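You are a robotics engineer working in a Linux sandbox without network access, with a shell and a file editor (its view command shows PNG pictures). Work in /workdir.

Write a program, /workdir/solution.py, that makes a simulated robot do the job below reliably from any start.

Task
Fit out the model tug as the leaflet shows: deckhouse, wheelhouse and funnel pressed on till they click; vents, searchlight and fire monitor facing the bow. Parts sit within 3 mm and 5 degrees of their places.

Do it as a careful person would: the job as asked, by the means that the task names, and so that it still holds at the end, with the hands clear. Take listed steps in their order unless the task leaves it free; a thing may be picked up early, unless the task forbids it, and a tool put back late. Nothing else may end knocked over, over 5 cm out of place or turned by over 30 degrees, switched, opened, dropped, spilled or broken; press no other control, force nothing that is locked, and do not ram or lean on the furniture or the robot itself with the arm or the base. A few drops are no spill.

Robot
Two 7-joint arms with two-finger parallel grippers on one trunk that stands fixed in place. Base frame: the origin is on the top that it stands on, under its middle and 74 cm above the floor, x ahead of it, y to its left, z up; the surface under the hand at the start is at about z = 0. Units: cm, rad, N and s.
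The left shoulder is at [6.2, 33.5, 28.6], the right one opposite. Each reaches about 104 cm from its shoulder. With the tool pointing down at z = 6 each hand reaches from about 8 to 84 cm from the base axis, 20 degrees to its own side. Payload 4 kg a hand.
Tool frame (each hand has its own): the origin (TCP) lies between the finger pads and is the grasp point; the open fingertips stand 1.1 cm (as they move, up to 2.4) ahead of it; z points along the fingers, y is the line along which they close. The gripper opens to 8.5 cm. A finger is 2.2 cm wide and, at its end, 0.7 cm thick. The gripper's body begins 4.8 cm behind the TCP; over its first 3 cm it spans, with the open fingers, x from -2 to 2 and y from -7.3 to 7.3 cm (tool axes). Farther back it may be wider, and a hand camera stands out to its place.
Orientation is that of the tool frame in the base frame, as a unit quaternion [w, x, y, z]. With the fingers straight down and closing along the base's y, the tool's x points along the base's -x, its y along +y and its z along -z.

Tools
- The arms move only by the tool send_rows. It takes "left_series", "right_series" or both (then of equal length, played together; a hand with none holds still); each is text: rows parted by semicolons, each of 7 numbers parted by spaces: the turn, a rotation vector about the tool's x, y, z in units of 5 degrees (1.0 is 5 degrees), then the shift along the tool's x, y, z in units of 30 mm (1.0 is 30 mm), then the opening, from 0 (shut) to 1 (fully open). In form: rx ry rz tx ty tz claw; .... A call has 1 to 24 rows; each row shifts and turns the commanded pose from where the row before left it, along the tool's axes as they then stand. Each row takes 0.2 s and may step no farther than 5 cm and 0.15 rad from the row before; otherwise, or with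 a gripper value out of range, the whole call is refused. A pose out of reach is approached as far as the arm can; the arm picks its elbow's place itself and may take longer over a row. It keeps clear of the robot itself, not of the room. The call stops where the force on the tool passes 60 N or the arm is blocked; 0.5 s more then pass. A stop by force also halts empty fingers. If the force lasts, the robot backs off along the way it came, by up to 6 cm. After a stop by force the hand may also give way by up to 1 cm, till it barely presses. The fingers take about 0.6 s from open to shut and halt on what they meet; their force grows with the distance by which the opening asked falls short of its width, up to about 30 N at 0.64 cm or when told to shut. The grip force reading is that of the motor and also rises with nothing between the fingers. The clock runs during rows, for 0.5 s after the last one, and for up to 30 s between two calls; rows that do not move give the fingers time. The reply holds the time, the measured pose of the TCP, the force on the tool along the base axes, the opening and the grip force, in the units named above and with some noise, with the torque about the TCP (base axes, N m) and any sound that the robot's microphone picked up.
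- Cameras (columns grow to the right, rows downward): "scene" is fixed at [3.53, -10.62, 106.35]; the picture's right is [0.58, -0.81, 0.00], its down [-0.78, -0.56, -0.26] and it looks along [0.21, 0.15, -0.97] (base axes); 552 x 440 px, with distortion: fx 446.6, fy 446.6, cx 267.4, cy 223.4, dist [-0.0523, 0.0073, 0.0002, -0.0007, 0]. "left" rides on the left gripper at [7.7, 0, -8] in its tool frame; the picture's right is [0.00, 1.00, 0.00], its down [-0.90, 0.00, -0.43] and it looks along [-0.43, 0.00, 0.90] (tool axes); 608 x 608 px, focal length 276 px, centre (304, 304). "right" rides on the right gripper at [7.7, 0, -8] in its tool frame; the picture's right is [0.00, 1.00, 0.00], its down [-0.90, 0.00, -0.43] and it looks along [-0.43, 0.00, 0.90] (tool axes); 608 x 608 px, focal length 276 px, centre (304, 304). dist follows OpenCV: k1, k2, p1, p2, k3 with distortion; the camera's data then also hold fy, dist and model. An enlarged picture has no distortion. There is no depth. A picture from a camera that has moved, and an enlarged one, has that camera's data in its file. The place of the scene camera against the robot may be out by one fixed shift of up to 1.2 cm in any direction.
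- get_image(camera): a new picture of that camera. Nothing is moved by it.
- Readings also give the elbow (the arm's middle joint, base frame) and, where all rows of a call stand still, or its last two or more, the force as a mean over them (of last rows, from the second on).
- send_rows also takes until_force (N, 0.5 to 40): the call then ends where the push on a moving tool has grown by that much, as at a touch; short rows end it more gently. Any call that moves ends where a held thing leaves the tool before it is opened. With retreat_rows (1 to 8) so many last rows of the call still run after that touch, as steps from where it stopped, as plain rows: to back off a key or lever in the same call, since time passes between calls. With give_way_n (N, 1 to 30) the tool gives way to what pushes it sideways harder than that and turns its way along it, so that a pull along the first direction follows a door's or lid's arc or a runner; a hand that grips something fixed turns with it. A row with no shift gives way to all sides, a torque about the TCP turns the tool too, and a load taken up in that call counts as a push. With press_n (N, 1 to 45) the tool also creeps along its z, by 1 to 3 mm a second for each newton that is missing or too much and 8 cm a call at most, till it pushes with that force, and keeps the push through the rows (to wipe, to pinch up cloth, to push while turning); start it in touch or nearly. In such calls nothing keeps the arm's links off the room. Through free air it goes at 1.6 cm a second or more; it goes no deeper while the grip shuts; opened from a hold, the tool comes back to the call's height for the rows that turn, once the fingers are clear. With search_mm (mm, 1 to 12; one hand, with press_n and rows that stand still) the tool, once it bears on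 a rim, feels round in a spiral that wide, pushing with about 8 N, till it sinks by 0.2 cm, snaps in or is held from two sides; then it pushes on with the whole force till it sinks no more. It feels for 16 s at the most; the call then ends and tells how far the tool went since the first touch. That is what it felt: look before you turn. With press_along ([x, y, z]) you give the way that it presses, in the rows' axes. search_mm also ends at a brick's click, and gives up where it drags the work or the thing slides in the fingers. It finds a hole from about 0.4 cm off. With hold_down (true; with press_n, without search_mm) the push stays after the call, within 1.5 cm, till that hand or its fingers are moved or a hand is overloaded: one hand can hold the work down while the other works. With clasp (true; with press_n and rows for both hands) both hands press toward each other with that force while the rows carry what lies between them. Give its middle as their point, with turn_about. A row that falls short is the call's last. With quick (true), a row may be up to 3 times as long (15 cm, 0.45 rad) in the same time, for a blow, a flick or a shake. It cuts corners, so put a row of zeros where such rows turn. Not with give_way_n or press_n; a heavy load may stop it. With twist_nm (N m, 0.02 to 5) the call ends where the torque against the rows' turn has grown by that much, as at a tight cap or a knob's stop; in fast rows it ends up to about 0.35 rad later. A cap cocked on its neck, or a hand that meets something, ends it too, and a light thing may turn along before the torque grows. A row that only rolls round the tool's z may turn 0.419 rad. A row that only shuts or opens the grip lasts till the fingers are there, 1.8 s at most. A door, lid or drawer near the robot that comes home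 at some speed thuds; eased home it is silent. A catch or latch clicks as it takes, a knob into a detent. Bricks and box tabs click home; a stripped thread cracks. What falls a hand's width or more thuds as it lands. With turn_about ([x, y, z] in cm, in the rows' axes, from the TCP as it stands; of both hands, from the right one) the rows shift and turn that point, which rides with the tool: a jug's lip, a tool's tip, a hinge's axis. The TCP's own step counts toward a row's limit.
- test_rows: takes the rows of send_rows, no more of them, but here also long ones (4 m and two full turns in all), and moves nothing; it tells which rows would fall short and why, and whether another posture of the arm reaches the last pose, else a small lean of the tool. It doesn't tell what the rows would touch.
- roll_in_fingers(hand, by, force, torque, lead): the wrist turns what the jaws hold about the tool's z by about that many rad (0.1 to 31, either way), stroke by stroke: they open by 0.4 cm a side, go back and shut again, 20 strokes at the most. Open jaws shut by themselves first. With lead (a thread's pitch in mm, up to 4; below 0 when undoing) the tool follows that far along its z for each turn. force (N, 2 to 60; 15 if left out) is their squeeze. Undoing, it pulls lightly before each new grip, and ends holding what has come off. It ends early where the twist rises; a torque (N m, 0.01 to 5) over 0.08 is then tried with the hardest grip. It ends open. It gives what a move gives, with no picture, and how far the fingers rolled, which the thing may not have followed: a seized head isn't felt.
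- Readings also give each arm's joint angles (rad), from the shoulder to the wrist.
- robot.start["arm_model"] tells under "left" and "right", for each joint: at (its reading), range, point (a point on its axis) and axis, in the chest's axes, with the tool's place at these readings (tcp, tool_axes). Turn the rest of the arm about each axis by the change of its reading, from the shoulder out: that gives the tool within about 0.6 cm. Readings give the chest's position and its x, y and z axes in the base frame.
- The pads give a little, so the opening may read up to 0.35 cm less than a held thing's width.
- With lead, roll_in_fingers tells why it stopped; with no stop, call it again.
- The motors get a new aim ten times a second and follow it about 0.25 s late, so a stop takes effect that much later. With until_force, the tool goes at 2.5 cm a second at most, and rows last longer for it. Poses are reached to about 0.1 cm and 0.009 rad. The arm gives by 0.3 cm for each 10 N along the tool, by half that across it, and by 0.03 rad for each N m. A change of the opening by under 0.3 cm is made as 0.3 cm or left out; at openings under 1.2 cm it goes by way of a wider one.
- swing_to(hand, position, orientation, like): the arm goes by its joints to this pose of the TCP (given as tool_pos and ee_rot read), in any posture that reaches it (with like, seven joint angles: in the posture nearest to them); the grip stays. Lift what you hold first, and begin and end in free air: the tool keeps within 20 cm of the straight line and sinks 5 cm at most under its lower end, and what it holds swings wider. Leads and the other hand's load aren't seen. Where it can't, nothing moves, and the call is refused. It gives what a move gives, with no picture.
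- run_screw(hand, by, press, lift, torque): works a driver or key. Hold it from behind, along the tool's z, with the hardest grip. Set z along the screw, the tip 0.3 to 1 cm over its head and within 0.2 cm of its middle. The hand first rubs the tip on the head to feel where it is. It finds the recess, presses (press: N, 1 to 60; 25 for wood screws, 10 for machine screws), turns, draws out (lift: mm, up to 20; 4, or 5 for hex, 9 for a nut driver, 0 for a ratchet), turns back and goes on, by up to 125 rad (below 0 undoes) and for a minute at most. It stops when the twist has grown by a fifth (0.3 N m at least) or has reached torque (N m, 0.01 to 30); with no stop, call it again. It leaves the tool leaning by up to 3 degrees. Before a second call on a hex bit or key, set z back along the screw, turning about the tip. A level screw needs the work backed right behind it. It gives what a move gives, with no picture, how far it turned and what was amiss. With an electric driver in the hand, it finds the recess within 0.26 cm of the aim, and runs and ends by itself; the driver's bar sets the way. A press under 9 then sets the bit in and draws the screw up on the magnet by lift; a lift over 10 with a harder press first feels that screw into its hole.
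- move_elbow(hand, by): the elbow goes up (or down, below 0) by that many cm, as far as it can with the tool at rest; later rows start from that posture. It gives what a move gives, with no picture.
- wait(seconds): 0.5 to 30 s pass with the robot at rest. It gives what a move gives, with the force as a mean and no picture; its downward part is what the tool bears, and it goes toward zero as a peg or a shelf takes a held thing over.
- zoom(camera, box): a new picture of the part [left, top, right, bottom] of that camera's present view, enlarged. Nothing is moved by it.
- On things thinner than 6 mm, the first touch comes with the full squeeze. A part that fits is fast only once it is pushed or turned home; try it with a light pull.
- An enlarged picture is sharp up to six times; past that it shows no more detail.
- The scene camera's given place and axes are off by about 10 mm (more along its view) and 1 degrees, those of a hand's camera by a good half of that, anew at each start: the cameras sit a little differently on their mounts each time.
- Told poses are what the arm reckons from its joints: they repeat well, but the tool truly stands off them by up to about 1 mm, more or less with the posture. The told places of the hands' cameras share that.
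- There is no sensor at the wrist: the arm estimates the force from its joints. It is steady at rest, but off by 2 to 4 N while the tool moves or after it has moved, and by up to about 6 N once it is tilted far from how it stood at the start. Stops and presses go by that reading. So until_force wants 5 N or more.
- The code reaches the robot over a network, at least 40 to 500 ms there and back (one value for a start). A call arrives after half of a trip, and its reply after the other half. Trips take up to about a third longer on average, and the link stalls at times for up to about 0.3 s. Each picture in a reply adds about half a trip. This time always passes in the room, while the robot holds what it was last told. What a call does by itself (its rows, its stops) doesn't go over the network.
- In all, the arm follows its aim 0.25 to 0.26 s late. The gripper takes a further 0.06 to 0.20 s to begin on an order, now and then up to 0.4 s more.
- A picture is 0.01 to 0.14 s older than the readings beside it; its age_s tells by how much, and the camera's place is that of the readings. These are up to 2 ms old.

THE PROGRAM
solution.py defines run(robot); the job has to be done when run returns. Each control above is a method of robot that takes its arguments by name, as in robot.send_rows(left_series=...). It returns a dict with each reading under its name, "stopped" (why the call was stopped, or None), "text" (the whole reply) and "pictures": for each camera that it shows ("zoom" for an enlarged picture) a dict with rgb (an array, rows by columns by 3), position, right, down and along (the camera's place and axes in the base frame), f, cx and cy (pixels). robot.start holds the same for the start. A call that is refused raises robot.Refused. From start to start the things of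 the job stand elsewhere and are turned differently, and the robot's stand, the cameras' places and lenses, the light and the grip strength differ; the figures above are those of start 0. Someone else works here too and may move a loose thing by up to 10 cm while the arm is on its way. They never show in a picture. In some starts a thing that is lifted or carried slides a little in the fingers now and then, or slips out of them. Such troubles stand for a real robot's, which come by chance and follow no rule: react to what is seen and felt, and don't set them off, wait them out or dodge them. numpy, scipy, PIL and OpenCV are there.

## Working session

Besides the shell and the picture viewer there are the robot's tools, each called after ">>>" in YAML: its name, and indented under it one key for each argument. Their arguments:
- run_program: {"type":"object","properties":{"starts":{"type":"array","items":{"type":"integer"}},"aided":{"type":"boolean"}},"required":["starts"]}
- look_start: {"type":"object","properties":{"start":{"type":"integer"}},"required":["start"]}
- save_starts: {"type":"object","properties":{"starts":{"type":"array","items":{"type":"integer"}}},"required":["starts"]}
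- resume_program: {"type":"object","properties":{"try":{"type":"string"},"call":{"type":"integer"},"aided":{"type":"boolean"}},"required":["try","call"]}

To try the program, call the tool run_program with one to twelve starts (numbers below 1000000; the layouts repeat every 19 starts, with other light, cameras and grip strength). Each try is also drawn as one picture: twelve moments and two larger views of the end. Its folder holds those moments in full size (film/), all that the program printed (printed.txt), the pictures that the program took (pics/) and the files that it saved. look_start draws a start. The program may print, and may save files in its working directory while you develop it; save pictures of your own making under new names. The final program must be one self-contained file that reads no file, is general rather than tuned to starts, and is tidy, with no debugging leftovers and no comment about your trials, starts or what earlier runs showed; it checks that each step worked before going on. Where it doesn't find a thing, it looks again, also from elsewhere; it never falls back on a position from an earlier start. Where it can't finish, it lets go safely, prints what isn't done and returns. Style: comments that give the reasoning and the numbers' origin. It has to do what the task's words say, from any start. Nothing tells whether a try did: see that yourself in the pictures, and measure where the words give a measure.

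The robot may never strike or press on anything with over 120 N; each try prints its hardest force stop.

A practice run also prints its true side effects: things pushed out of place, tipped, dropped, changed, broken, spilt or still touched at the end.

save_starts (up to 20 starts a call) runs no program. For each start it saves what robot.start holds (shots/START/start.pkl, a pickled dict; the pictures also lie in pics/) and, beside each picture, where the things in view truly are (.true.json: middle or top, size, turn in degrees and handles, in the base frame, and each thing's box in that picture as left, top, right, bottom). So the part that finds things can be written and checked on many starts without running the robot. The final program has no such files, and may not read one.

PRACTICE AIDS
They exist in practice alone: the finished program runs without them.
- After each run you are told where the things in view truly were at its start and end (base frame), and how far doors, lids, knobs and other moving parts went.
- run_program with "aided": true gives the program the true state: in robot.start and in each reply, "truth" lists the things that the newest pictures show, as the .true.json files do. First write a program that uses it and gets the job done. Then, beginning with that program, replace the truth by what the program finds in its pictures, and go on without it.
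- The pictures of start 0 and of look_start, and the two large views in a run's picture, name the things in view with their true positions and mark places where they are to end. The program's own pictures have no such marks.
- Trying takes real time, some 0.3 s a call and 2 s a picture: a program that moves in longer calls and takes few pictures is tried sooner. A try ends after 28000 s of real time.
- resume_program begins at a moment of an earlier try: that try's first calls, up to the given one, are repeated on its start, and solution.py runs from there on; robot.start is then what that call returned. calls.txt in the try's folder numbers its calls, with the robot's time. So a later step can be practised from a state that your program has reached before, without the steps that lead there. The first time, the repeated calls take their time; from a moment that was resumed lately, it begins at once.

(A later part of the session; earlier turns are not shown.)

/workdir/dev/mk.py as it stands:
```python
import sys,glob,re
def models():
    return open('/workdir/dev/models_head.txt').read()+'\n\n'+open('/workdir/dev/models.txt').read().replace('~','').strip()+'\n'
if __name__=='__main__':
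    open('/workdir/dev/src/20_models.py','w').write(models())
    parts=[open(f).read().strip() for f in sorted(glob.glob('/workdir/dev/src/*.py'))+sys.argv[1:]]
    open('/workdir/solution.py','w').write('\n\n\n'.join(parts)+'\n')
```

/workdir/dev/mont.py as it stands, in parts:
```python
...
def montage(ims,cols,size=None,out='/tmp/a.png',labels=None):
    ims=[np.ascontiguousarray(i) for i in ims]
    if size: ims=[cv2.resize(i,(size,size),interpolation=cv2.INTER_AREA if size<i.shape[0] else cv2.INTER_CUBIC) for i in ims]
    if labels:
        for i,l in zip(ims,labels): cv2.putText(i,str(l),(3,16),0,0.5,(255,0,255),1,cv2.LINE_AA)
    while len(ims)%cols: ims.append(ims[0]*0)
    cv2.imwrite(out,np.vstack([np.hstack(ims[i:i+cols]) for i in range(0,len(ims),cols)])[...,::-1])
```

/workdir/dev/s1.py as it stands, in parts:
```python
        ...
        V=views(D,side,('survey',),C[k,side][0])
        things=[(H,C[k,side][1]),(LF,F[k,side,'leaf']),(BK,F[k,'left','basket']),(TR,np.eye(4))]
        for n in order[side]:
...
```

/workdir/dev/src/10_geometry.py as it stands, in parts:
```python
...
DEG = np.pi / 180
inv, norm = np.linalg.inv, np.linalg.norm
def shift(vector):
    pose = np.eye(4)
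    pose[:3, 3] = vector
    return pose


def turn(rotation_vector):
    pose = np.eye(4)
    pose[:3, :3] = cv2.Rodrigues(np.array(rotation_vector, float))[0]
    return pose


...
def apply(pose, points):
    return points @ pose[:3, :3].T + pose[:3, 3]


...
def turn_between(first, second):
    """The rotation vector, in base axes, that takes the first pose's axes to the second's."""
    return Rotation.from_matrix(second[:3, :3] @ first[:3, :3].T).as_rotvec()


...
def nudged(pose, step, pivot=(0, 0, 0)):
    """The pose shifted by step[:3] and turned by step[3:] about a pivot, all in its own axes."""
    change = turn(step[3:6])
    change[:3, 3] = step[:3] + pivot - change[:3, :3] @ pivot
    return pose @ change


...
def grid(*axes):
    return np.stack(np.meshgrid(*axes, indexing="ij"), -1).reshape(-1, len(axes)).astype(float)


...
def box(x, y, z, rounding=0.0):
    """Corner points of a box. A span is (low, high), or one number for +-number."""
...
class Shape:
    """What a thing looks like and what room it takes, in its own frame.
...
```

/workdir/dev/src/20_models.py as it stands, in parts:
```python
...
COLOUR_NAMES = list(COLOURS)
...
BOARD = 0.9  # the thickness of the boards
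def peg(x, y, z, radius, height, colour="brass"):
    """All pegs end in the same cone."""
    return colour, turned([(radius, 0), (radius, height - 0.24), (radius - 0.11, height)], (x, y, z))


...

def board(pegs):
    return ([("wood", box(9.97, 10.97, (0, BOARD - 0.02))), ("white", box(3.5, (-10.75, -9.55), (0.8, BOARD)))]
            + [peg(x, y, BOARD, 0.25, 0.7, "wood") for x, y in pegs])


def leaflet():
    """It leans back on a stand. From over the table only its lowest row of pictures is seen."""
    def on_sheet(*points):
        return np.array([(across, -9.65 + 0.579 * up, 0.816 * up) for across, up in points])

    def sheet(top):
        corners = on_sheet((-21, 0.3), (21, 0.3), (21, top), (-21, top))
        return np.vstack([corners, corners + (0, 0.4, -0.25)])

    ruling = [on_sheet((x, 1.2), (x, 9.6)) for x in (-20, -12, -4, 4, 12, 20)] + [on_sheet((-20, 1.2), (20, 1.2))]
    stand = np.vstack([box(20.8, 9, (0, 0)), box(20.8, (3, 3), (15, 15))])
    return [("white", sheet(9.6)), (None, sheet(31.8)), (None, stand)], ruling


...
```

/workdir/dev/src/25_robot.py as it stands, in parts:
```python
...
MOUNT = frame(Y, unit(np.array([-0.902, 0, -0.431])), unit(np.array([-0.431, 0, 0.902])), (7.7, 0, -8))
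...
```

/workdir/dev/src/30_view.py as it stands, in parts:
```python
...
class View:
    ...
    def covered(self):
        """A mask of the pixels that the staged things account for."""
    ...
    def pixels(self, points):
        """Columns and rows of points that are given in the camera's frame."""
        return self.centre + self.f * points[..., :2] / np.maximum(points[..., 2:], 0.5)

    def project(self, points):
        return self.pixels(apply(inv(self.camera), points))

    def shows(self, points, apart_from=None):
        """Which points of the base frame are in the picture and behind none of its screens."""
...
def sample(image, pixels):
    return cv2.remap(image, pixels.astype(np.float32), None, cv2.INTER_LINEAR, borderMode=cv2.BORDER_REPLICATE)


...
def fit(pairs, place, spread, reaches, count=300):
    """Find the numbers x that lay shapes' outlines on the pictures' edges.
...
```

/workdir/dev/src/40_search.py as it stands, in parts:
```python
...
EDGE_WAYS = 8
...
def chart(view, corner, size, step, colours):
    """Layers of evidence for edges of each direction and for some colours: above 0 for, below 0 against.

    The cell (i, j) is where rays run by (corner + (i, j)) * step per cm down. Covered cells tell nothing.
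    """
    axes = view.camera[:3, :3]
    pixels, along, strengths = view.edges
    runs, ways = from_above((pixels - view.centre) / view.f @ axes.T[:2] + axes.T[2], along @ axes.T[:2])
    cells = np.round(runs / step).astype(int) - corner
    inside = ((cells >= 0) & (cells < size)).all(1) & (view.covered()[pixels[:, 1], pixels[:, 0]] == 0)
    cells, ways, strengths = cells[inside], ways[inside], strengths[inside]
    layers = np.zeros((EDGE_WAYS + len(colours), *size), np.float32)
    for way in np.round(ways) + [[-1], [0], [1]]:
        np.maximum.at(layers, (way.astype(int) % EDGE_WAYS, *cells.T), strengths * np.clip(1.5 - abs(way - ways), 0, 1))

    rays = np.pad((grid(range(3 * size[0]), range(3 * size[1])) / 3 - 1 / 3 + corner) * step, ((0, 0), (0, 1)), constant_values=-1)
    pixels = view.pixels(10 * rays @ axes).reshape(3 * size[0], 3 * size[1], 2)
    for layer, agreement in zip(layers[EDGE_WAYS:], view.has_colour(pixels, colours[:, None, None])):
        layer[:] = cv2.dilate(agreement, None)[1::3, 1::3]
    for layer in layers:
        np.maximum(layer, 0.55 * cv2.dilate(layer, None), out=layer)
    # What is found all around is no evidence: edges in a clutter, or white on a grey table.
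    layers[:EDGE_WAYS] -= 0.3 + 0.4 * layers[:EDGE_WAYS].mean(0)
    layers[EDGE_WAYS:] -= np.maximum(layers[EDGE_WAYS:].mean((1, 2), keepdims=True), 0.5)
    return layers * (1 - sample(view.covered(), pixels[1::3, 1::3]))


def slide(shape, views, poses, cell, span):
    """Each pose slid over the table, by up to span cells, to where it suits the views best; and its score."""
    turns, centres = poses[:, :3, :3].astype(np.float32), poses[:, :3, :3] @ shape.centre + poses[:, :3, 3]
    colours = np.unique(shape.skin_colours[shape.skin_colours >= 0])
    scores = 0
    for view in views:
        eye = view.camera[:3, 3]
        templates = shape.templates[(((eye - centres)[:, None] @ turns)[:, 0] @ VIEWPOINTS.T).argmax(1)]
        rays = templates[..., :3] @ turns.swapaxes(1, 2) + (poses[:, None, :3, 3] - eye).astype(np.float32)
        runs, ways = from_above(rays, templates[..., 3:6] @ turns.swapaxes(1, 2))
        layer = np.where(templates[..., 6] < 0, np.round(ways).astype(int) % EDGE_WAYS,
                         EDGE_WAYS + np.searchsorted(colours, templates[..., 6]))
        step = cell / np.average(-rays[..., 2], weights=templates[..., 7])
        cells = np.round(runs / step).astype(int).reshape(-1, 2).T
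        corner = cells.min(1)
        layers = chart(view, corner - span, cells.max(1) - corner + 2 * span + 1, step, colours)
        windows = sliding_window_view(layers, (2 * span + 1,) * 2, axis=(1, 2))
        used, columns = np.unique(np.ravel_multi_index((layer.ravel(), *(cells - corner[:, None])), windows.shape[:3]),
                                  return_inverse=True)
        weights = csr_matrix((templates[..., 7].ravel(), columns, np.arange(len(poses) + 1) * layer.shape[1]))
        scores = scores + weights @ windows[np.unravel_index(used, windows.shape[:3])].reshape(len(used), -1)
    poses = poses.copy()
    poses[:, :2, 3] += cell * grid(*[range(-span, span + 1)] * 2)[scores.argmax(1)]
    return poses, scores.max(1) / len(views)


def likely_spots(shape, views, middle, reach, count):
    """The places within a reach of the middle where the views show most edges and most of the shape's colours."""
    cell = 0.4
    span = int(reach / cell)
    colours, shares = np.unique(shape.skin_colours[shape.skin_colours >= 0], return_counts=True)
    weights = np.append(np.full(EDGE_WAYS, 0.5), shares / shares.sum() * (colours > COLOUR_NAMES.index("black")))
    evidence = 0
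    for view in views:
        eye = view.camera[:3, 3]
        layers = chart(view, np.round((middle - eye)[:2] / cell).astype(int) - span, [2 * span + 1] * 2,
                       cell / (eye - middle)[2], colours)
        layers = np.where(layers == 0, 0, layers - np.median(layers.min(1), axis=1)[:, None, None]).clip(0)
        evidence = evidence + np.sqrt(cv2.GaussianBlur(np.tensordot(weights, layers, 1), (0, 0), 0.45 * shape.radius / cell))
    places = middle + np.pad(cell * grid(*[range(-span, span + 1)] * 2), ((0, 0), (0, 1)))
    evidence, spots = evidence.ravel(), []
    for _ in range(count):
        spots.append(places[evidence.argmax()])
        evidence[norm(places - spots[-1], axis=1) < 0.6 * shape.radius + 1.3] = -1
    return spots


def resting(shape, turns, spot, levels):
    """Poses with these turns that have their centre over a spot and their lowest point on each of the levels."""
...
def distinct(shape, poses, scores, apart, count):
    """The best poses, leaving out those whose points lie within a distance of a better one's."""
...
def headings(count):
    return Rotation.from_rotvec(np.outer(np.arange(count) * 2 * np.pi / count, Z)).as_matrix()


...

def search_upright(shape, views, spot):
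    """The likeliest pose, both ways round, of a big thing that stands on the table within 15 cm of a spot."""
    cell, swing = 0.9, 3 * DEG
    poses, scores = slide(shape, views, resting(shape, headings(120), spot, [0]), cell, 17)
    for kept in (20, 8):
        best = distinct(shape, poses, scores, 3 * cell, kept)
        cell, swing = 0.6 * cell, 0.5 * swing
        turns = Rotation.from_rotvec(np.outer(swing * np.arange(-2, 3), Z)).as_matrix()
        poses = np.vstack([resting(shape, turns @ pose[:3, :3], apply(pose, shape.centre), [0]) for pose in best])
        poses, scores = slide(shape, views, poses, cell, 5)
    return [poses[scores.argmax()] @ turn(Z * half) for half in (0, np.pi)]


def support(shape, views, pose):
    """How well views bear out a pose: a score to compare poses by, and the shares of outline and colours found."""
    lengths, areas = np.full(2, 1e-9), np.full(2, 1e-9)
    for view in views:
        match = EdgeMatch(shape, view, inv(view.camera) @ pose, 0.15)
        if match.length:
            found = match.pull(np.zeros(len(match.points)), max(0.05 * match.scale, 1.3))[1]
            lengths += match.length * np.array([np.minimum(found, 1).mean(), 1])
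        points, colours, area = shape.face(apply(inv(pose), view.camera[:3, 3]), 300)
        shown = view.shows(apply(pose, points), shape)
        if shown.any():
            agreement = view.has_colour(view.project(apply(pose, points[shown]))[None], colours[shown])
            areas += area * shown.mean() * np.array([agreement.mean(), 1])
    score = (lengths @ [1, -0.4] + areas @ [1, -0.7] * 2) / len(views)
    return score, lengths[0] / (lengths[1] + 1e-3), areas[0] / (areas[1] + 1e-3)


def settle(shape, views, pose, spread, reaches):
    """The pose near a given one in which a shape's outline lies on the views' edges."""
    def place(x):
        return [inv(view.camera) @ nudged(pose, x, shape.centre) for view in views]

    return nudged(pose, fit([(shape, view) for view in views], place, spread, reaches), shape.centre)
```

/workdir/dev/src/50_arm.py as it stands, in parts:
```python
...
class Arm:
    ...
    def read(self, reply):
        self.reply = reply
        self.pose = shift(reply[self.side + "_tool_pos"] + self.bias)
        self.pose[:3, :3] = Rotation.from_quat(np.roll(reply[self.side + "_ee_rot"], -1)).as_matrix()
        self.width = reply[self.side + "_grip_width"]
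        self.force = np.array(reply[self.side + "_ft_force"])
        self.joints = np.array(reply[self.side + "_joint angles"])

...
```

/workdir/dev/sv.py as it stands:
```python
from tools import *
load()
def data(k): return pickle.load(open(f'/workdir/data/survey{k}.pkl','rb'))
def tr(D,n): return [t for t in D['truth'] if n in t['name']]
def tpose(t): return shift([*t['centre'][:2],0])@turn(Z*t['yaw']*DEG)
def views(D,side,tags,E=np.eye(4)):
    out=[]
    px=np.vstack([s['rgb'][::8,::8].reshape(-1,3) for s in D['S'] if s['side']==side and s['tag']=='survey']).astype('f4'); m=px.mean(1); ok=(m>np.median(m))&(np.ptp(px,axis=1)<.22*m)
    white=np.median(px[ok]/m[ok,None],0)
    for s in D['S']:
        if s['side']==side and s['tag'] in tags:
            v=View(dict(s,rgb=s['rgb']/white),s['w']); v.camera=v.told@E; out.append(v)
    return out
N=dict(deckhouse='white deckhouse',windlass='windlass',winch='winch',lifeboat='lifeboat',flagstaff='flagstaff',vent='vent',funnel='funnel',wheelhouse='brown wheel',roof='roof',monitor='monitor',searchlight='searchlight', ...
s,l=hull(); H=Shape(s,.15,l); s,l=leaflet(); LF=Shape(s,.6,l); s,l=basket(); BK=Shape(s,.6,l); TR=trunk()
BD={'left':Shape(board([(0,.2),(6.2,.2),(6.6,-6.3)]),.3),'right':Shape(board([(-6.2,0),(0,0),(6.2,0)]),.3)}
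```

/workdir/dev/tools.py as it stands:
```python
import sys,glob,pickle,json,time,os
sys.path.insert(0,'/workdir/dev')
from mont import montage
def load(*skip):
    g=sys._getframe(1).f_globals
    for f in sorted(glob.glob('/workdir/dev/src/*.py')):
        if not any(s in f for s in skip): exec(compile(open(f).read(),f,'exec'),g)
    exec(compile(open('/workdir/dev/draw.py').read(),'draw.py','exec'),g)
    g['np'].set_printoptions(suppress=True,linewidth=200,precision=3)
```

View /tmp/a.png

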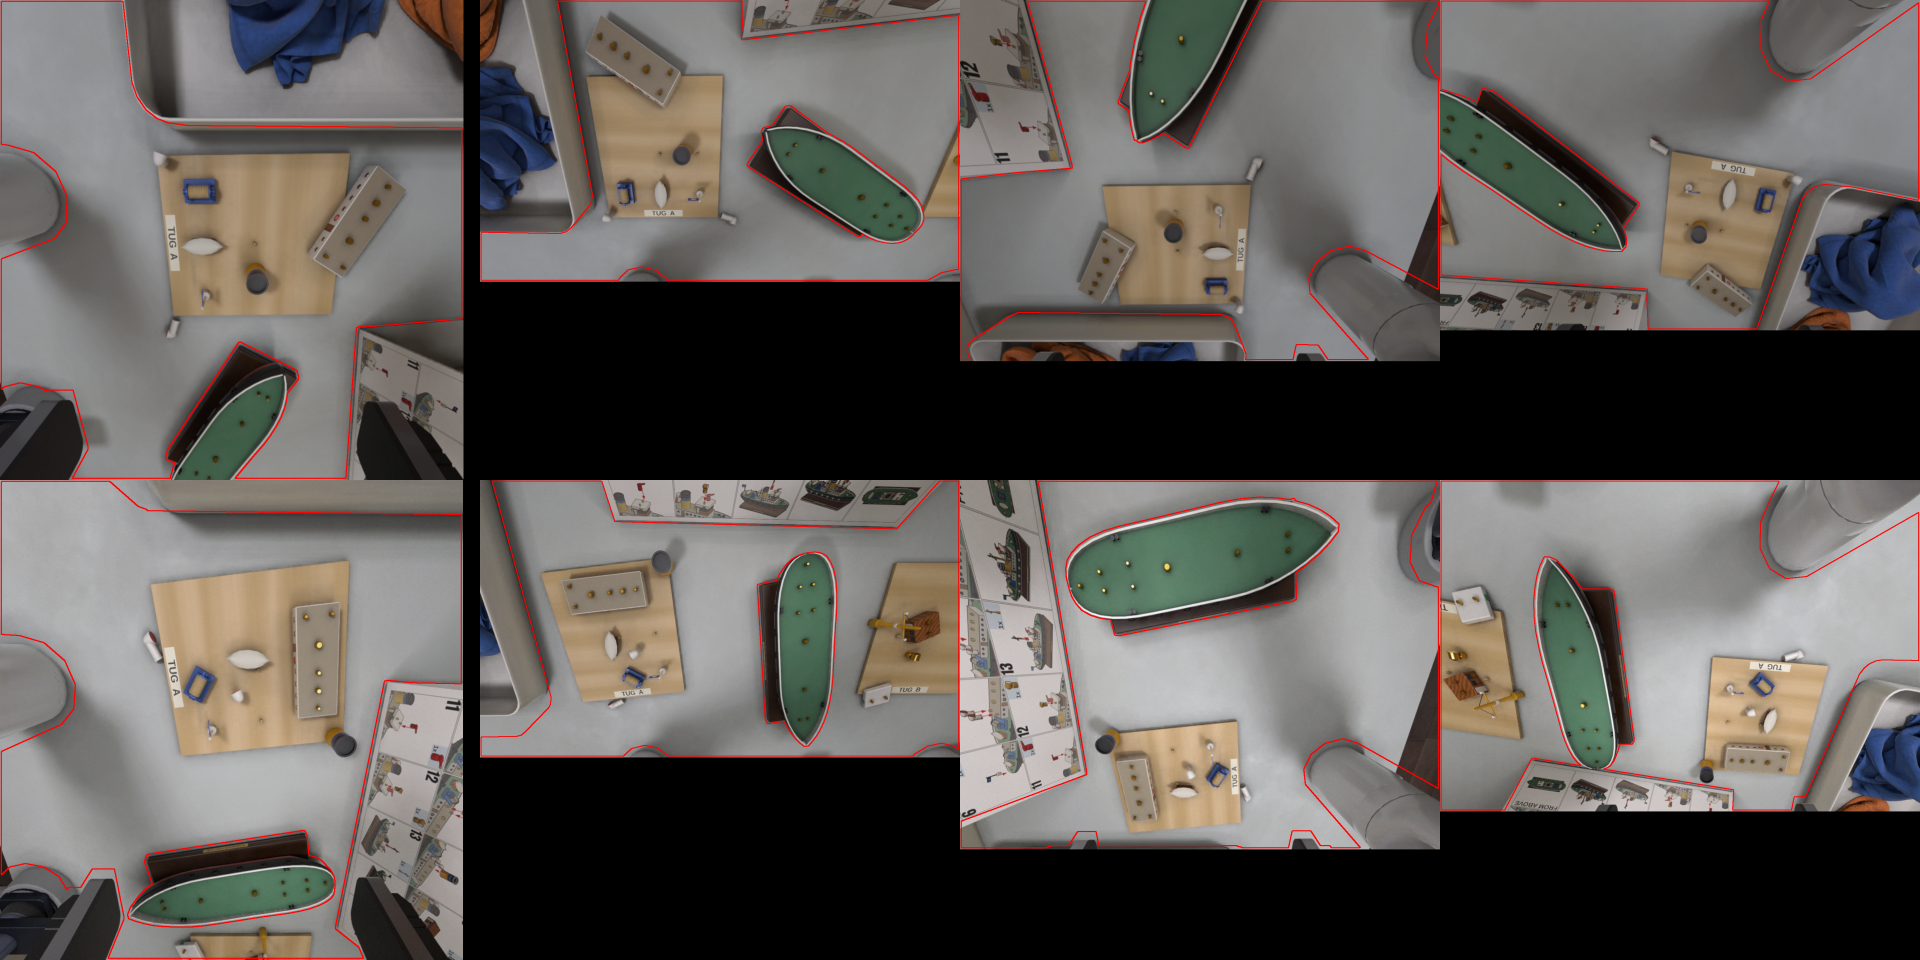

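```bash
cd /workdir/dev; cat > /tmp/t.py <<'E'
import sys; sys.path.insert(0,'/workdir/dev')
from sv import *
C=pickle.load(open('cal19.pkl','rb')); F=pickle.load(open('furn.pkl','rb'))
ims=[]
for k in range(19):
    D=data(k); side='left'; T=F[k,side,'leaf']
    g=grid(np.linspace(10.5,0,200),np.linspace(-21,4,470)); P=apply(T,np.column_stack([g[:,1],-9.65+.579*g[:,0],.816*g[:,0]]))
    v=max(views(D,side,('survey',),C[k,side][0]),key=lambda v:v.shows(P[::97]).mean())
    ims.append((sample(v.rgb,v.project(P).reshape(200,470,2))*170/v.lightness).clip(0,255).astype('u1'))
montage(ims,4,labels=list(range(19)))
E
OMP_NUM_THREADS=1 python3 /tmp/t.py
```

```text
(no output)
```

View /tmp/a.png

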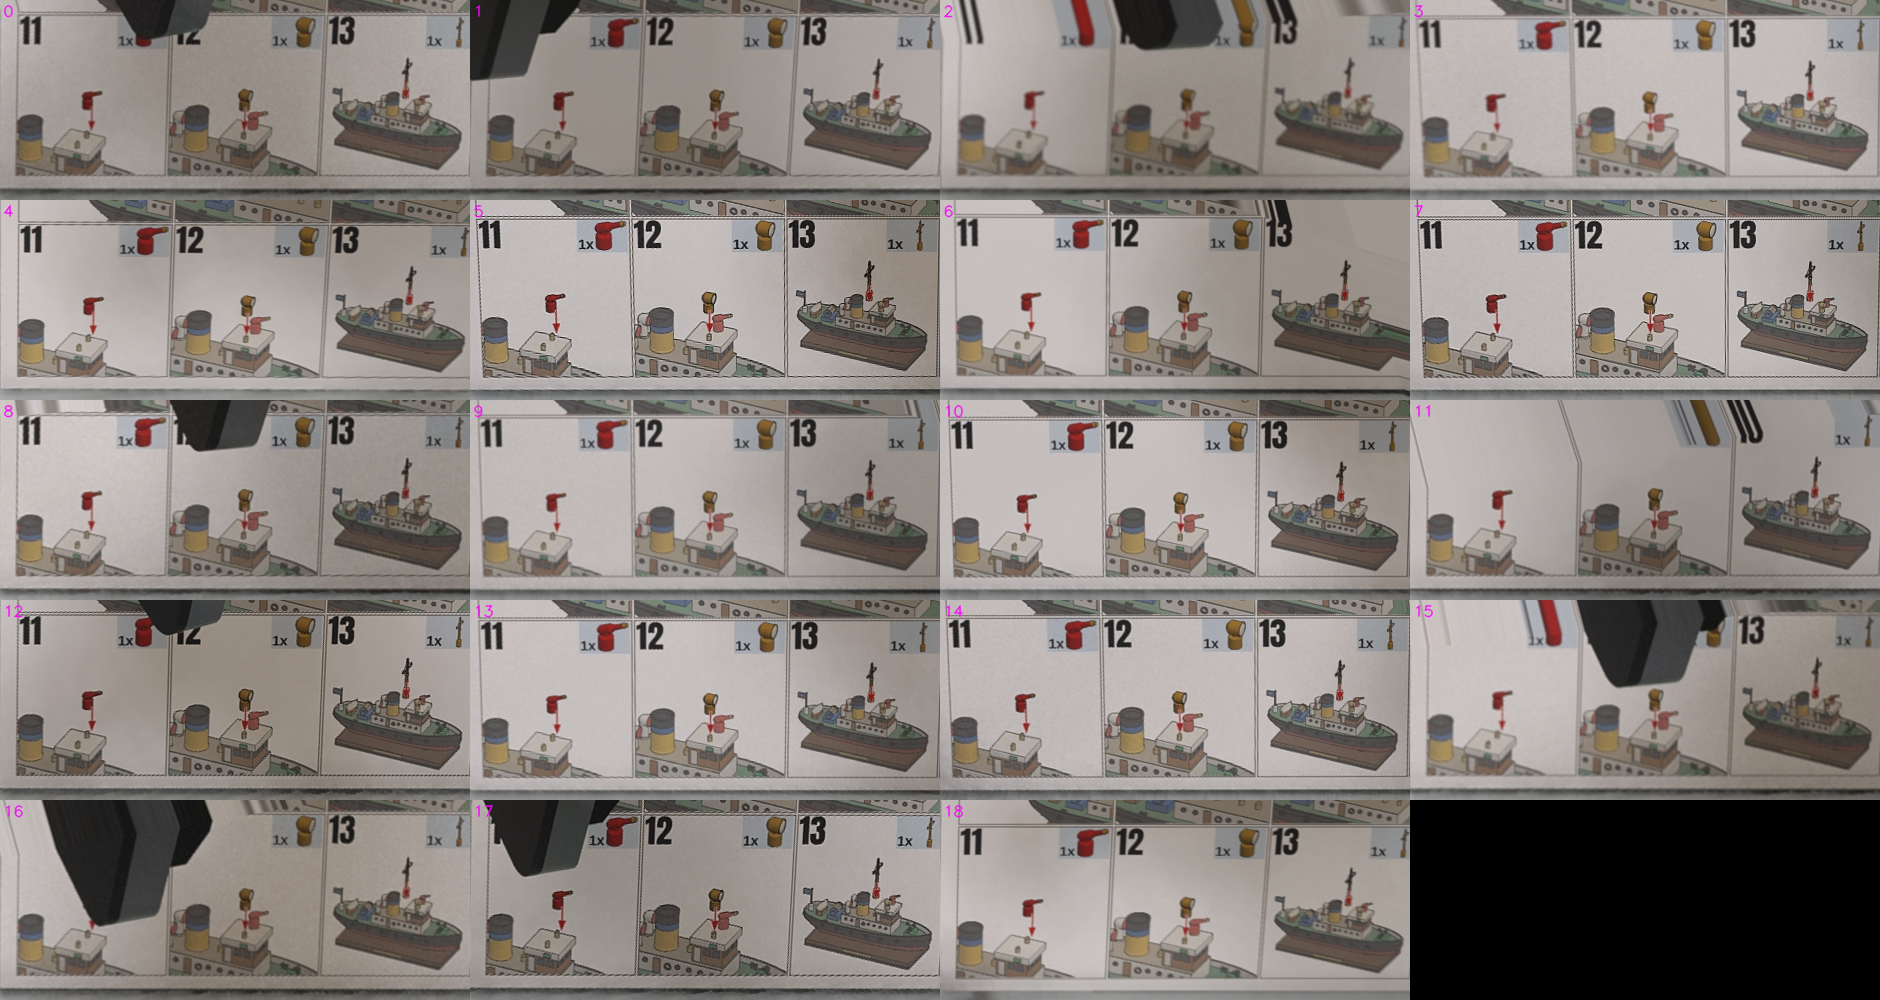

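```bash
cd /workdir/dev; python3 - <<'E'
s=open('models.txt').read()
a=s.index('def board(pegs):'); b=s.index('def leaflet')
s=s[:a]+'''def label():
    return [("white", box(3.5, (-10.75, -9.55), (0.8, BOARD)))]


def board(pegs):
    """It goes on below the table, so that nothing can be thought to lie under it."""
    return ([("wood", box(9.97, 10.97, (0, BOARD - 0.02))), (None, box(9.9, 10.9, (-3, 0.8)))] + label()
            + [peg(x, y, BOARD, 0.25, 0.7, "wood") for x, y in pegs])


'''+s[b:]
open('models.txt','w').write(s)
s=open('src/40_search.py').read()
s=s.replace('''    """Layers of evidence for edges of each direction and for some colours: above 0 for, below 0 against.

    The cell (i, j) is where rays run by (corner + (i, j)) * step per cm down. Covered cells tell nothing.
''','''    """Layers, from 0 to 1, for edges of each direction and for some colours; and which cells are not covered.

    The cell (i, j) is where rays run by (corner + (i, j)) * step per cm down.
''')
a=s.index('    for layer in layers:\n'); b=s.index('def slide')
s=s[:a]+'''    return layers, sample(view.covered(), pixels[1::3, 1::3]) == 0


'''+s[b:]
s=s.replace('''        layers = chart(view, corner - span, cells.max(1) - corner + 2 * span + 1, step, colours)
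        windows = sliding_window_view(layers, ''','''        layers, free = chart(view, corner - span, cells.max(1) - corner + 2 * span + 1, step, colours)
        layers = np.array([np.maximum(one, 0.55 * cv2.dilate(one, None)) for one in layers])
        # What is found all around is no evidence: edges in a clutter, or white on a grey table.
        layers[:EDGE_WAYS] -= 0.25 + 0.4 * layers[:EDGE_WAYS].mean(0)
        layers[EDGE_WAYS:] -= np.maximum(layers[EDGE_WAYS:].mean((1, 2), keepdims=True), 0.6)
        windows = sliding_window_view(layers * free, ''')
s=s.replace('''        layers = chart(view, np.round((middle - eye)[:2] / cell).astype(int) - span, [2 * span + 1] * 2,
                       cell / (eye - middle)[2], colours)
        layers = np.where(layers == 0, 0, layers - np.median(layers.min(1), axis=1)[:, None, None]).clip(0)
        evidence = evidence + np.sqrt(cv2.GaussianBlur(np.tensordot(weights, layers, 1), (0, 0), 0.45 * shape.radius / cell))
''','''        layers, free = chart(view, np.round((middle - eye)[:2] / cell).astype(int) - span, [2 * span + 1] * 2,
                             cell / (eye - middle)[2], colours)
        layers = np.array([cv2.GaussianBlur(one * free, (0, 0), 0.45 * shape.radius / cell) for one in layers])
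        # A part has edges of all directions; the side of a board has one.
        evidence += np.sqrt(np.median(layers[:EDGE_WAYS], axis=0) + np.tensordot(weights, layers[EDGE_WAYS:], 1))
''')
s=s.replace('''weights = np.append(np.full(EDGE_WAYS, 0.5), shares / shares.sum() * (colours > COLOUR_NAMES.index("black")))''','''weights = 0.4 * shares / shares.sum() * (colours > COLOUR_NAMES.index("black"))''')
s=s.replace("(lengths @ [1, -0.4] + areas @ [1, -0.7] * 2)","(lengths @ [1, -0.25] + areas @ [1, -0.95] * 3)")
s+='''

def calibrate(views, things, reaches):
    """How a hand's camera sits on its mount, from views of things that stand flat on the table; and their poses.

    Each view may also be off by a hair of its own, since the told poses of the arm are.
    """
    def unpack(x):
        moves, hairs = x[6:6 + 3 * len(things)].reshape(-1, 3), x[6 + 3 * len(things):].reshape(-1, 2)
        return (nudged(np.eye(4), x), [pose @ shift((a, b, 0)) @ turn(Z * c) for (_, pose), (a, b, c) in zip(things, moves)],
                [shift((a, b, 0)) for a, b in hairs])

    def place(x):
        error, poses, hairs = unpack(x)
        return [hair @ inv(view.told @ error) @ pose for view, hair in zip(views, hairs) for pose in poses]

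    spread = [0.6, 0.6, 1] + [0.7 * DEG] * 3 + [0.5, 0.5, 2 * DEG] * len(things) + [0.03, 0.03] * len(views)
    return unpack(fit([(shape, view) for view in views for shape, _ in things], place, spread, reaches, 600))[:2]
'''
open('src/40_search.py','w').write(s)
s=open('s1.py').read()
s=s.replace("(TR,np.eye(4))]","(TR,np.eye(4)),(Shape(label(),.3),F[k,side,'board'])]")
open('s1.py','w').write(s)
E
cat > cal19.py <<'E'
from sv import *
out={}
for k in range(19):
    D=data(k); T0=tpose(tr(D,'hull')[0]); line=f'{k} '
    for side,sg in (('left',1),('right',-1)):
        t0=time.time(); B0=tpose(tr(D,'deckhouse board' if sg>0 else 'wheelhouse board')[0])
        V=views(D,side,('survey',))
        P=search_upright(H,V,np.array([28,0,0.])); B=search_upright(BD[side],V,np.array([32,28.*sg,0]))[0]
        R=[]
        for p in P:
            E,(h,b)=calibrate(V,[(H,p),(BD[side],B)],[1.5,1,.6,.3])
            for v in V: v.camera=v.told@E
            R.append((support(H,V,h)[0],h,b))
        _,h,b=max(R,key=lambda r:r[0])
        V=views(D,side,('survey','hull'))
        E,(h,b)=calibrate(V,[(H,h),(BD[side],b)],[1.5,1,.7,.4,.25,.15])
        out[k,side]=E,h
        line+=f'{R[0][0]:.0f}/{R[1][0]:.0f} {E[:3,3].round(2)} h{(h-T0)[:2,3].round(2)} {turn_between(T0,h)[2]/DEG:.1f} b{(b-B0)[:2,3].round(2)} {time.time()-t0:.0f}s | '
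    print(line)
pickle.dump(out,open('cal19.pkl','wb'))
E
python3 mk.py; export OMP_NUM_THREADS=1; python3 cal19.py
```

```text
0 73/-0 [0.29 0.25 0.9 ] h[ 0.06 -0.07] -0.2 b[0.37 0.5 ] 6s | -1/-37 [ 0.11  1.04 -2.72] h[-0.21  1.76] 1.9 b[ 0.13 -0.01] 5s | 
1 81/-33 [-0.31  0.55 -1.21] h[-0.08 -0.03] -0.3 b[-0.31 -0.06] 4s | -17/-32 [ 0.13 -0.02 -1.39] h[-0.09  0.44] -0.5 b[-0.15  0.3 ] 4s | 
2 45/-1 [ 0.62 -0.01  1.54] h[0.09 0.15] -0.0 b[-0.39  0.49] 4s | -23/-25 [-1.38  0.12 -2.34] h[0.31 0.47] -1.0 b[-0.11  0.07] 4s | 
3 -8/-42 [-0.11 -0.35 -0.48] h[-0.06  0.08] -0.1 b[-0.6   0.57] 4s | 2/-21 [ 0.16  1.62 -1.02] h[-0.33  1.92] -0.6 b[ 0.02 -0.05] 4s | 
4 -18/-49 [ 0.22 -0.06 -1.19] h[-0.11 -0.01] 0.3 b[ 0.88 -0.28] 4s | -13/-45 [ 0.29  0.14 -2.45] h[0.45 0.69] -0.4 b[ 0.08 -0.09] 4s | 
5 -18/-42 [ 1.14  1.04 -1.84] h[-0.23 -0.92] -0.1 b[ 0.14 -0.3 ] 4s | 6/-18 [-0.89  1.87 -0.08] h[-0.21  0.81] -0.0 b[0.27 0.14] 4s | 
6 59/4 [0.05 0.74 0.15] h[0.12 0.16] 0.2 b[-0.24  0.06] 4s | 5/-14 [0.09 0.22 1.06] h[0.07 0.09] 0.1 b[-0.22  0.3 ] 4s | 
7 118/-6 [-0.25  0.05 -1.11] h[-0.09 -0.08] 0.3 b[-0.12 -0.29] 5s | 8/-11 [ 0.44  2.47 -3.16] h[-0.29  2.13] 1.0 b[0.07 0.03] 4s | 
8 103/-14 [-0.13 -0.14  0.14] h[-0.1  -0.15] -0.3 b[-0.17 -0.45] 5s | 13/-9 [-0.08  0.64  0.16] h[-0.04 -0.09] -0.3 b[-0.07 -0.08] 4s | 
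9 -37/-12 [ 0.74  1.48 -2.02] h[-0.18 -0.93] 0.9 b[ 0.1  -0.01] 4s | -27/-39 [-0.21 -0.26 -1.  ] h[-0.19  0.05] 0.5 b[-0.05  1.12] 4s | 
10 14/-39 [ 0.47 -0.24 -0.58] h[0.   0.18] -0.0 b[ 0.98 -0.63] 5s | -19/-30 [-1.11  0.49 -2.2 ] h[0.3  1.26] -1.8 b[ 0.2  -0.08] 4s | 
11 5/-30 [ 0.31  0.55 -1.44] h[ 0.04 -0.45] -0.1 b[ 0.15 -0.09] 4s | 1/-21 [-0.05  0.52 -1.2 ] h[0.   0.37] 0.4 b[0.27 0.13] 4s | 
12 3/-17 [-0.86  1.22 -0.95] h[ 0.6  -0.91] 1.0 b[ 0.26 -0.28] 4s | -13/-48 [ 1.23  0.57 -2.39] h[0.41 1.06] -0.8 b[-0.05  0.11] 5s | 
13 101/-38 [-0.28  0.31  1.43] h[0.   0.04] 0.5 b[ 0.79 -0.65] 4s | -3/-17 [-0.04  1.61 -2.5 ] h[-0.45  1.88] 3.1 b[-0.02 -0.05] 4s | 
14 2/-36 [-0.18 -0.64 -0.47] h[-0.25 -0.12] -0.3 b[-0.02 -1.11] 4s | -14/-46 [ 0.    1.75 -1.93] h[-0.23  0.98] -0.1 b[ 0.32 -0.01] 3s | 
15 19/-20 [-0.2   0.12  0.83] h[-0.08  0.09] 0.1 b[-0.21 -0.6 ] 3s | 82/-13 [ 0.17  0.52 -0.08] h[ 0.05 -0.31] -0.0 b[-0.2   0.31] 3s | 
16 5/-32 [-0.27  0.25 -0.17] h[ 0.11 -0.02] -0.2 b[-0.06 -0.18] 3s | -25/-21 [ 0.7   0.87 -0.61] h[-0.12  0.72] -1.5 b[-0.16  0.1 ] 3s | 
17 8/-46 [-0.06  0.35 -1.12] h[ 0.05 -0.17] -0.2 b[0.34 0.09] 4s | -16/-2 [0.13 0.42 0.25] h[ 0.1  -0.09] -0.3 b[0.38 0.23] 4s | 
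18 1/-49 [-0.28 -0.12 -0.83] h[ 0.13 -0.05] 0.3 b[ 0.28 -0.42] 4s | -1/-25 [-0.11  1.2  -3.76] h[-1.76  1.33] 3.1 b[0.01 0.08] 4s | 
```

```bash
cd /workdir/dev; python3 - <<'E'
s=open('src/40_search.py').read()
s=s.replace("cell, swing = 0.9, 3 * DEG","cell, swing, level = 0.9, 3 * DEG, [shape.corners[:, 2].min()]")
s=s.replace("spot, [0]), cell, 17)","spot, level), cell, 17)").replace("apply(pose, shape.centre), [0]) for pose","apply(pose, shape.centre), level) for pose")
open('src/40_search.py','w').write(s)
E
export OMP_NUM_THREADS=1; python3 cal19.py
```

```text
0 96/-2 [0.28 0.25 0.89] h[ 0.06 -0.08] -0.3 b[-0.   -0.08] 6s | 86/-6 [ 0.1  -0.37 -0.03] h[0.18 0.04] -0.2 b[0.13 0.02] 4s | 
1 91/-13 [-0.32  0.54 -1.17] h[-0.08 -0.03] -0.4 b[-0.12  0.08] 4s | 100/4 [ 0.19 -0.21  0.27] h[ 0.07 -0.06] -0.5 b[-0.06 -0.01] 3s | 
2 76/0 [0.59 0.04 1.58] h[0.09 0.17] -0.0 b[0.03 0.09] 4s | 105/2 [-0.93 -0.17 -1.02] h[0.05 0.05] -0.0 b[-0.05 -0.04] 2s | 
3 99/-6 [-0.08 -0.36 -0.41] h[-0.03  0.1 ] -0.0 b[0.02 0.17] 2s | 76/-10 [0.14 0.27 1.67] h[-0.11 -0.07] -0.0 b[ 0.01 -0.05] 2s | 
4 109/-2 [ 0.23 -0.03 -1.21] h[-0.1  -0.01] 0.3 b[-0.    0.04] 2s | 81/-15 [ 0.3  -0.2  -0.41] h[-0.03 -0.12] 0.3 b[ 0.12 -0.09] 3s | 
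5 115/-5 [-0.26 -0.88 -0.44] h[ 0.06 -0.06] -0.3 b[-0.02  0.03] 4s | 100/-2 [ 0.37 -0.04  1.14] h[ 0.12 -0.05] -0.2 b[ 0.17 -0.04] 4s | 
6 90/8 [0.06 0.66 0.18] h[0.12 0.15] 0.2 b[0.01 0.16] 4s | 90/-1 [0.1  0.08 1.06] h[0.1  0.05] 0.0 b[-0.05 -0.  ] 3s | 
7 122/-0 [-0.26  0.07 -1.1 ] h[-0.09 -0.08] 0.3 b[-0.06 -0.05] 4s | 97/-3 [-0.04  0.27 -0.67] h[0.03 0.1 ] 0.3 b[0.06 0.04] 3s | 
8 113/-0 [-0.15 -0.12  0.13] h[-0.1  -0.15] -0.2 b[-0.03 -0.12] 4s | 96/5 [-0.09  0.6   0.15] h[-0.05 -0.06] -0.3 b[-0.04 -0.05] 4s | 
9 -27/37 [ 0.45 -0.47 -0.8 ] h[-0.05  0.09] 0.1 b[0.03 0.02] 4s | 114/5 [-0.05 -0.09 -0.85] h[-0.1   0.04] 0.2 b[ 0.04 -0.06] 3s | 
10 115/6 [ 0.47 -0.16 -0.59] h[0.01 0.18] -0.0 b[-0.06  0.13] 3s | 62/-9 [-0.31  0.27  0.32] h[0.1  0.07] -0.1 b[ 0.07 -0.01] 3s | 
11 110/-4 [ 0.15 -0.65  0.11] h[-0.06  0.04] 0.4 b[0.01 0.05] 3s | -45/-35 [ 0.61 -0.24 -0.86] h[3.03 0.38] 179.5 b[0.07 0.05] 3s | 
12 97/-3 [ 0.84  0.21 -0.17] h[ 0.13 -0.11] 0.2 b[ 0.11 -0.11] 3s | 96/-1 [-0.58 -0.55 -0.34] h[0.13 0.06] 0.2 b[0.07 0.04] 3s | 
13 119/2 [-0.29  0.36  1.49] h[-0.08  0.09] -0.1 b[-0.    0.12] 3s | 45/-1 [0.16 0.19 0.19] h[-0.13 -0.03] -0.1 b[-0.   -0.02] 2s | 
14 104/-4 [-0.15 -0.69  0.01] h[-0.1  -0.06] 0.2 b[-0.03  0.02] 3s | 81/-24 [ 0.23 -0.22 -0.69] h[0.05 0.03] 0.3 b[0.19 0.08] 3s | 
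15 111/1 [-0.2   0.12  0.87] h[-0.08  0.1 ] 0.1 b[-0.05  0.08] 4s | 61/-20 [0.24 0.61 0.01] h[ 0.1  -0.36] -0.1 b[ 0.04 -0.43] 3s | 
16 96/1 [-0.25  0.16 -0.2 ] h[ 0.13 -0.04] -0.1 b[ 0.09 -0.06] 4s | 5/92 [ 0.38 -0.62  0.73] h[0.03 0.13] -0.2 b[-0.01  0.06] 4s | 
17 88/2 [ 0.08  0.33 -1.07] h[ 0.05 -0.09] -0.2 b[ 0.01 -0.02] 4s | 13/87 [0.12 0.42 0.26] h[ 0.1  -0.08] -0.3 b[ 0.03 -0.07] 3s | 
18 92/8 [-0.26 -0.07 -0.83] h[ 0.14 -0.07] 0.3 b[ 0.09 -0.1 ] 3s | 82/0 [-0.18 -0.14 -1.08] h[0.06 0.13] 0.4 b[0.01 0.1 ] 4s | 
```

```bash
cd /workdir/dev; python3 - <<'E'
s=open('src/40_search.py').read()
a=s.index('def search_upright'); b=s.index('def support')
s=s[:a]+'''def search_upright(shape, views, spot):
    """The likeliest pose, each way round, of a big thing that stands on the table within 15 cm of a spot."""
    level = [shape.corners[:, 2].min()]
    coarse, coarse_scores = slide(shape, views, resting(shape, headings(120), spot, level), 0.9, 17)
    alike = coarse[:, :3, 0] @ coarse[coarse_scores.argmax(), :3, 0]
    found = []
    for chosen in (alike > -0.9, alike <= -0.9):
        poses, scores = coarse[chosen], coarse_scores[chosen]
        for cell, swing, kept in ((0.55, 1.5 * DEG, 16), (0.35, 0.8 * DEG, 6)):
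            turns = Rotation.from_rotvec(np.outer(swing * np.arange(-2, 3), Z)).as_matrix()
            poses = np.vstack([resting(shape, turns @ pose[:3, :3], apply(pose, shape.centre), level)
                               for pose in distinct(shape, poses, scores, 5 * cell, kept)])
            poses, scores = slide(shape, views, poses, cell, 5)
        found.append(poses[scores.argmax()])
    return found


'''+s[b:]
open('src/40_search.py','w').write(s)
E
export OMP_NUM_THREADS=1; python3 cal19.py | sed -n '10p;12p;17,18p'
cat > /tmp/t.py <<'E'
import sys; sys.path.insert(0,'/workdir/dev')
from sv import *
C=pickle.load(open('cal19.pkl','rb')); R=[]
for k in range(19):
    D=data(k); T0=tpose(tr(D,'hull')[0])
    for side in ('left','right'):
        o=np.mean([s['position']-(s['pose']@MOUNT)[:3,3] for s in D['S'] if s['side']==side and 'pose' in s],0)
        R.append([*o,*(C[k,side][1]-T0)[:2,3]])
R=np.array(R); print(R[30:32]); print(R.std(0)); print(np.corrcoef(R.T)[:2,3:]); print((R[:,3:]-R[:,:2]).std(0))
E
python3 /tmp/t.py
```

```text
9 -58/-24 [ 0.89 -1.44 -0.59] h[-0.11  0.13] -1.1 b[0.04 1.48] 5s | 114/7 [-0.05 -0.09 -0.85] h[-0.1   0.04] 0.2 b[ 0.04 -0.06] 4s | 
11 111/0 [ 0.15 -0.65  0.11] h[-0.06  0.04] 0.4 b[0.01 0.05] 4s | -44/-63 [ 0.61 -0.21 -0.86] h[-0.    0.07] 0.5 b[0.06 0.06] 4s | 
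16 96/3 [-0.25  0.16 -0.2 ] h[ 0.13 -0.04] -0.1 b[ 0.09 -0.06] 4s | 93/7 [ 0.38 -0.62  0.73] h[0.03 0.13] -0.2 b[-0.01  0.06] 4s | 
17 88/19 [ 0.08  0.33 -1.07] h[ 0.05 -0.09] -0.2 b[ 0.01 -0.02] 4s | 87/14 [0.12 0.42 0.26] h[ 0.1  -0.08] -0.3 b[ 0.03 -0.07] 4s | 
[[-0.003  0.1   -0.007 -0.078  0.1  ]
 [-0.025 -0.076  0.002  0.096 -0.364]]
[0.055 0.07  0.013 0.09  0.107]
[[ 0.345 -0.024]
 [-0.04   0.689]]
[0.088 0.077]
```

```bash
cd /workdir/dev; cat > cal19.py <<'E'
from sv import *
out={}
for k in range(19):
    D=data(k); T0=tpose(tr(D,'hull')[0]); line=f'{k} '
    for side,sg in (('left',1),('right',-1)):
        t0=time.time(); B0=tpose(tr(D,'deckhouse board' if sg>0 else 'wheelhouse board')[0])
        V=views(D,side,('survey',))
        B=search_upright(BD[side],V,np.array([32,28.*sg,0]))[0]
        E,(b,)=calibrate(V,[(BD[side],B)],[2.5,2,1.5,1,.6,.3])
        for v in V: v.camera=v.told@E
        def best(sh,spot):
            P=[settle(sh,V,p,[.5,.5,.01,.001,.001,.03],[.8,.5,.3]) for p in search_upright(sh,V,np.array(spot,float))]; s=[support(sh,V,p)[0] for p in P]
            return P[np.argmax(s)],s
        h,R=best(H,(28,0,0)); b,_=best(BD[side],(32,28*sg,0))
        V=views(D,side,('survey','hull')); E1=E
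        E,(h,b)=calibrate(V,[(H,h),(BD[side],b)],[.8,.5,.3,.2,.15],E)
        out[k,side]=E,h
        for v in V: v.camera=v.told@E
        line+=f'{R[0]:.0f}/{R[1]:.0f} {support(H,V,h)[1]:.2f} {(E-E1)[:3,3].round(1)} h{(h-T0)[:2,3].round(2)} {turn_between(T0,h)[2]/DEG:.1f} b{(b-B0)[:2,3].round(2)} {turn_between(B0,b)[2]/DEG:.0f} | '
    print(line)
pickle.dump(out,open('cal19.pkl','wb'))
E
python3 - <<'E'
s=open('src/40_search.py').read()
s=s.replace("def calibrate(views, things, reaches):","def calibrate(views, things, reaches, guess=np.eye(4)):").replace("return (nudged(np.eye(4), x), [pose","return (nudged(guess, x), [pose")
open('src/40_search.py','w').write(s)
E
export OMP_NUM_THREADS=1; python3 cal19.py
```

```text
0 96/-3 0.73 [0.1 0.  0. ] h[ 0.06 -0.08] -0.3 b[-0.   -0.08] -0 | 85/5 0.73 [ 0.1  0.  -0. ] h[0.18 0.04] -0.2 b[0.13 0.02] 0 | 
1 87/-8 0.74 [0.  0.1 0. ] h[-0.08 -0.03] -0.4 b[-0.13  0.08] -0 | 100/4 0.76 [-0.  0.  0.] h[ 0.07 -0.06] -0.5 b[-0.05 -0.01] -0 | 
2 72/-9 0.68 [0.1 0.  0. ] h[0.08 0.17] -0.0 b[0.03 0.09] -0 | 105/2 0.76 [-0.  0.  0.] h[0.05 0.05] -0.0 b[-0.05 -0.04] -0 | 
3 97/-5 0.54 [-0.1 -0.1 -0. ] h[-0.04  0.1 ] -0.0 b[0.02 0.17] -0 | 66/1 0.74 [-0.   0.1  0. ] h[-0.11 -0.08] -0.0 b[ 0.01 -0.05] 0 | 
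4 109/-4 0.76 [ 0. -0.  0.] h[-0.1  -0.02] 0.3 b[-0.    0.04] -0 | 71/-24 0.72 [0.1 0.  0. ] h[-0.03 -0.12] 0.3 b[ 0.12 -0.1 ] -0 | 
5 115/0 0.76 [ 0. -0.  0.] h[ 0.06 -0.05] -0.3 b[-0.02  0.03] 0 | 98/2 0.74 [ 0.1  0.  -0. ] h[ 0.12 -0.05] -0.2 b[ 0.17 -0.04] -0 | 
6 83/2 0.71 [ 0.1  0.  -0. ] h[0.12 0.15] 0.2 b[0.   0.16] -0 | 90/3 0.72 [0.1 0.  0. ] h[0.1  0.05] 0.0 b[-0.05 -0.  ] -0 | 
7 117/2 0.75 [-0.1 -0.1  0. ] h[-0.09 -0.08] 0.3 b[-0.06 -0.05] 0 | 96/7 0.75 [-0. -0.  0.] h[0.03 0.1 ] 0.3 b[0.06 0.04] -0 | 
8 112/0 0.71 [0. 0. 0.] h[-0.1  -0.15] -0.2 b[-0.03 -0.12] -0 | 95/5 0.69 [-0.1  0.   0. ] h[-0.05 -0.07] -0.3 b[-0.04 -0.05] -0 | 
9 -20/-51 0.32 [-0.2  0.4 -1.7] h[0.01 0.64] -1.1 b[0.26 0.22] -1 | 111/8 0.74 [-0.1 -0.   0. ] h[-0.1   0.04] 0.2 b[ 0.04 -0.06] -0 | 
10 115/6 0.77 [0.1 0.  0. ] h[0.   0.17] -0.0 b[-0.06  0.14] -0 | 60/-5 0.75 [-0.1  0.1  0.1] h[0.1  0.07] -0.1 b[ 0.08 -0.01] 0 | 
11 104/-7 0.67 [ 0.  -0.1  0. ] h[-0.06  0.04] 0.4 b[0.01 0.05] 0 | 97/9 0.73 [ 0.   0.1 -0. ] h[0.   0.07] 0.4 b[0.06 0.06] -0 | 
12 99/2 0.76 [0.1 0.  0. ] h[ 0.13 -0.11] 0.2 b[ 0.11 -0.11] 0 | 98/12 0.74 [-0.  0.  0.] h[0.13 0.06] 0.2 b[0.07 0.04] -0 | 
13 117/1 0.74 [ 0. -0.  0.] h[-0.08  0.09] -0.1 b[-0.    0.12] 0 | 42/0 0.69 [0.  0.2 0. ] h[-0.13 -0.03] -0.1 b[-0.   -0.02] 0 | 
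14 100/-5 0.74 [ 0.  -0.1 -0. ] h[-0.1  -0.06] 0.2 b[-0.03  0.02] 0 | 81/-15 0.77 [-0.1 -0.1 -0. ] h[0.06 0.03] 0.3 b[0.2  0.08] 0 | 
15 110/3 0.71 [-0.  -0.1  0. ] h[-0.08  0.1 ] 0.1 b[-0.05  0.08] -0 | 47/-21 0.49 [-0.1  0.3  0. ] h[ 0.1  -0.37] -0.1 b[ 0.05 -0.43] -0 | 
16 93/1 0.76 [ 0.1 -0.   0. ] h[ 0.13 -0.05] -0.1 b[ 0.09 -0.06] 0 | 91/5 0.75 [-0.  0. -0.] h[0.03 0.13] -0.2 b[-0.    0.06] -0 | 
17 86/17 0.72 [ 0.1  0.  -0. ] h[ 0.05 -0.08] -0.2 b[ 0.01 -0.02] 0 | 85/10 0.74 [0.  0.1 0. ] h[ 0.1  -0.08] -0.3 b[ 0.04 -0.07] -1 | 
18 90/14 0.72 [-0.  -0.1  0. ] h[ 0.14 -0.07] 0.3 b[ 0.09 -0.1 ] -0 | 6/81 0.73 [-0.   0.1 -0. ] h[0.07 0.13] 0.4 b[0.01 0.09] 0 | 
```

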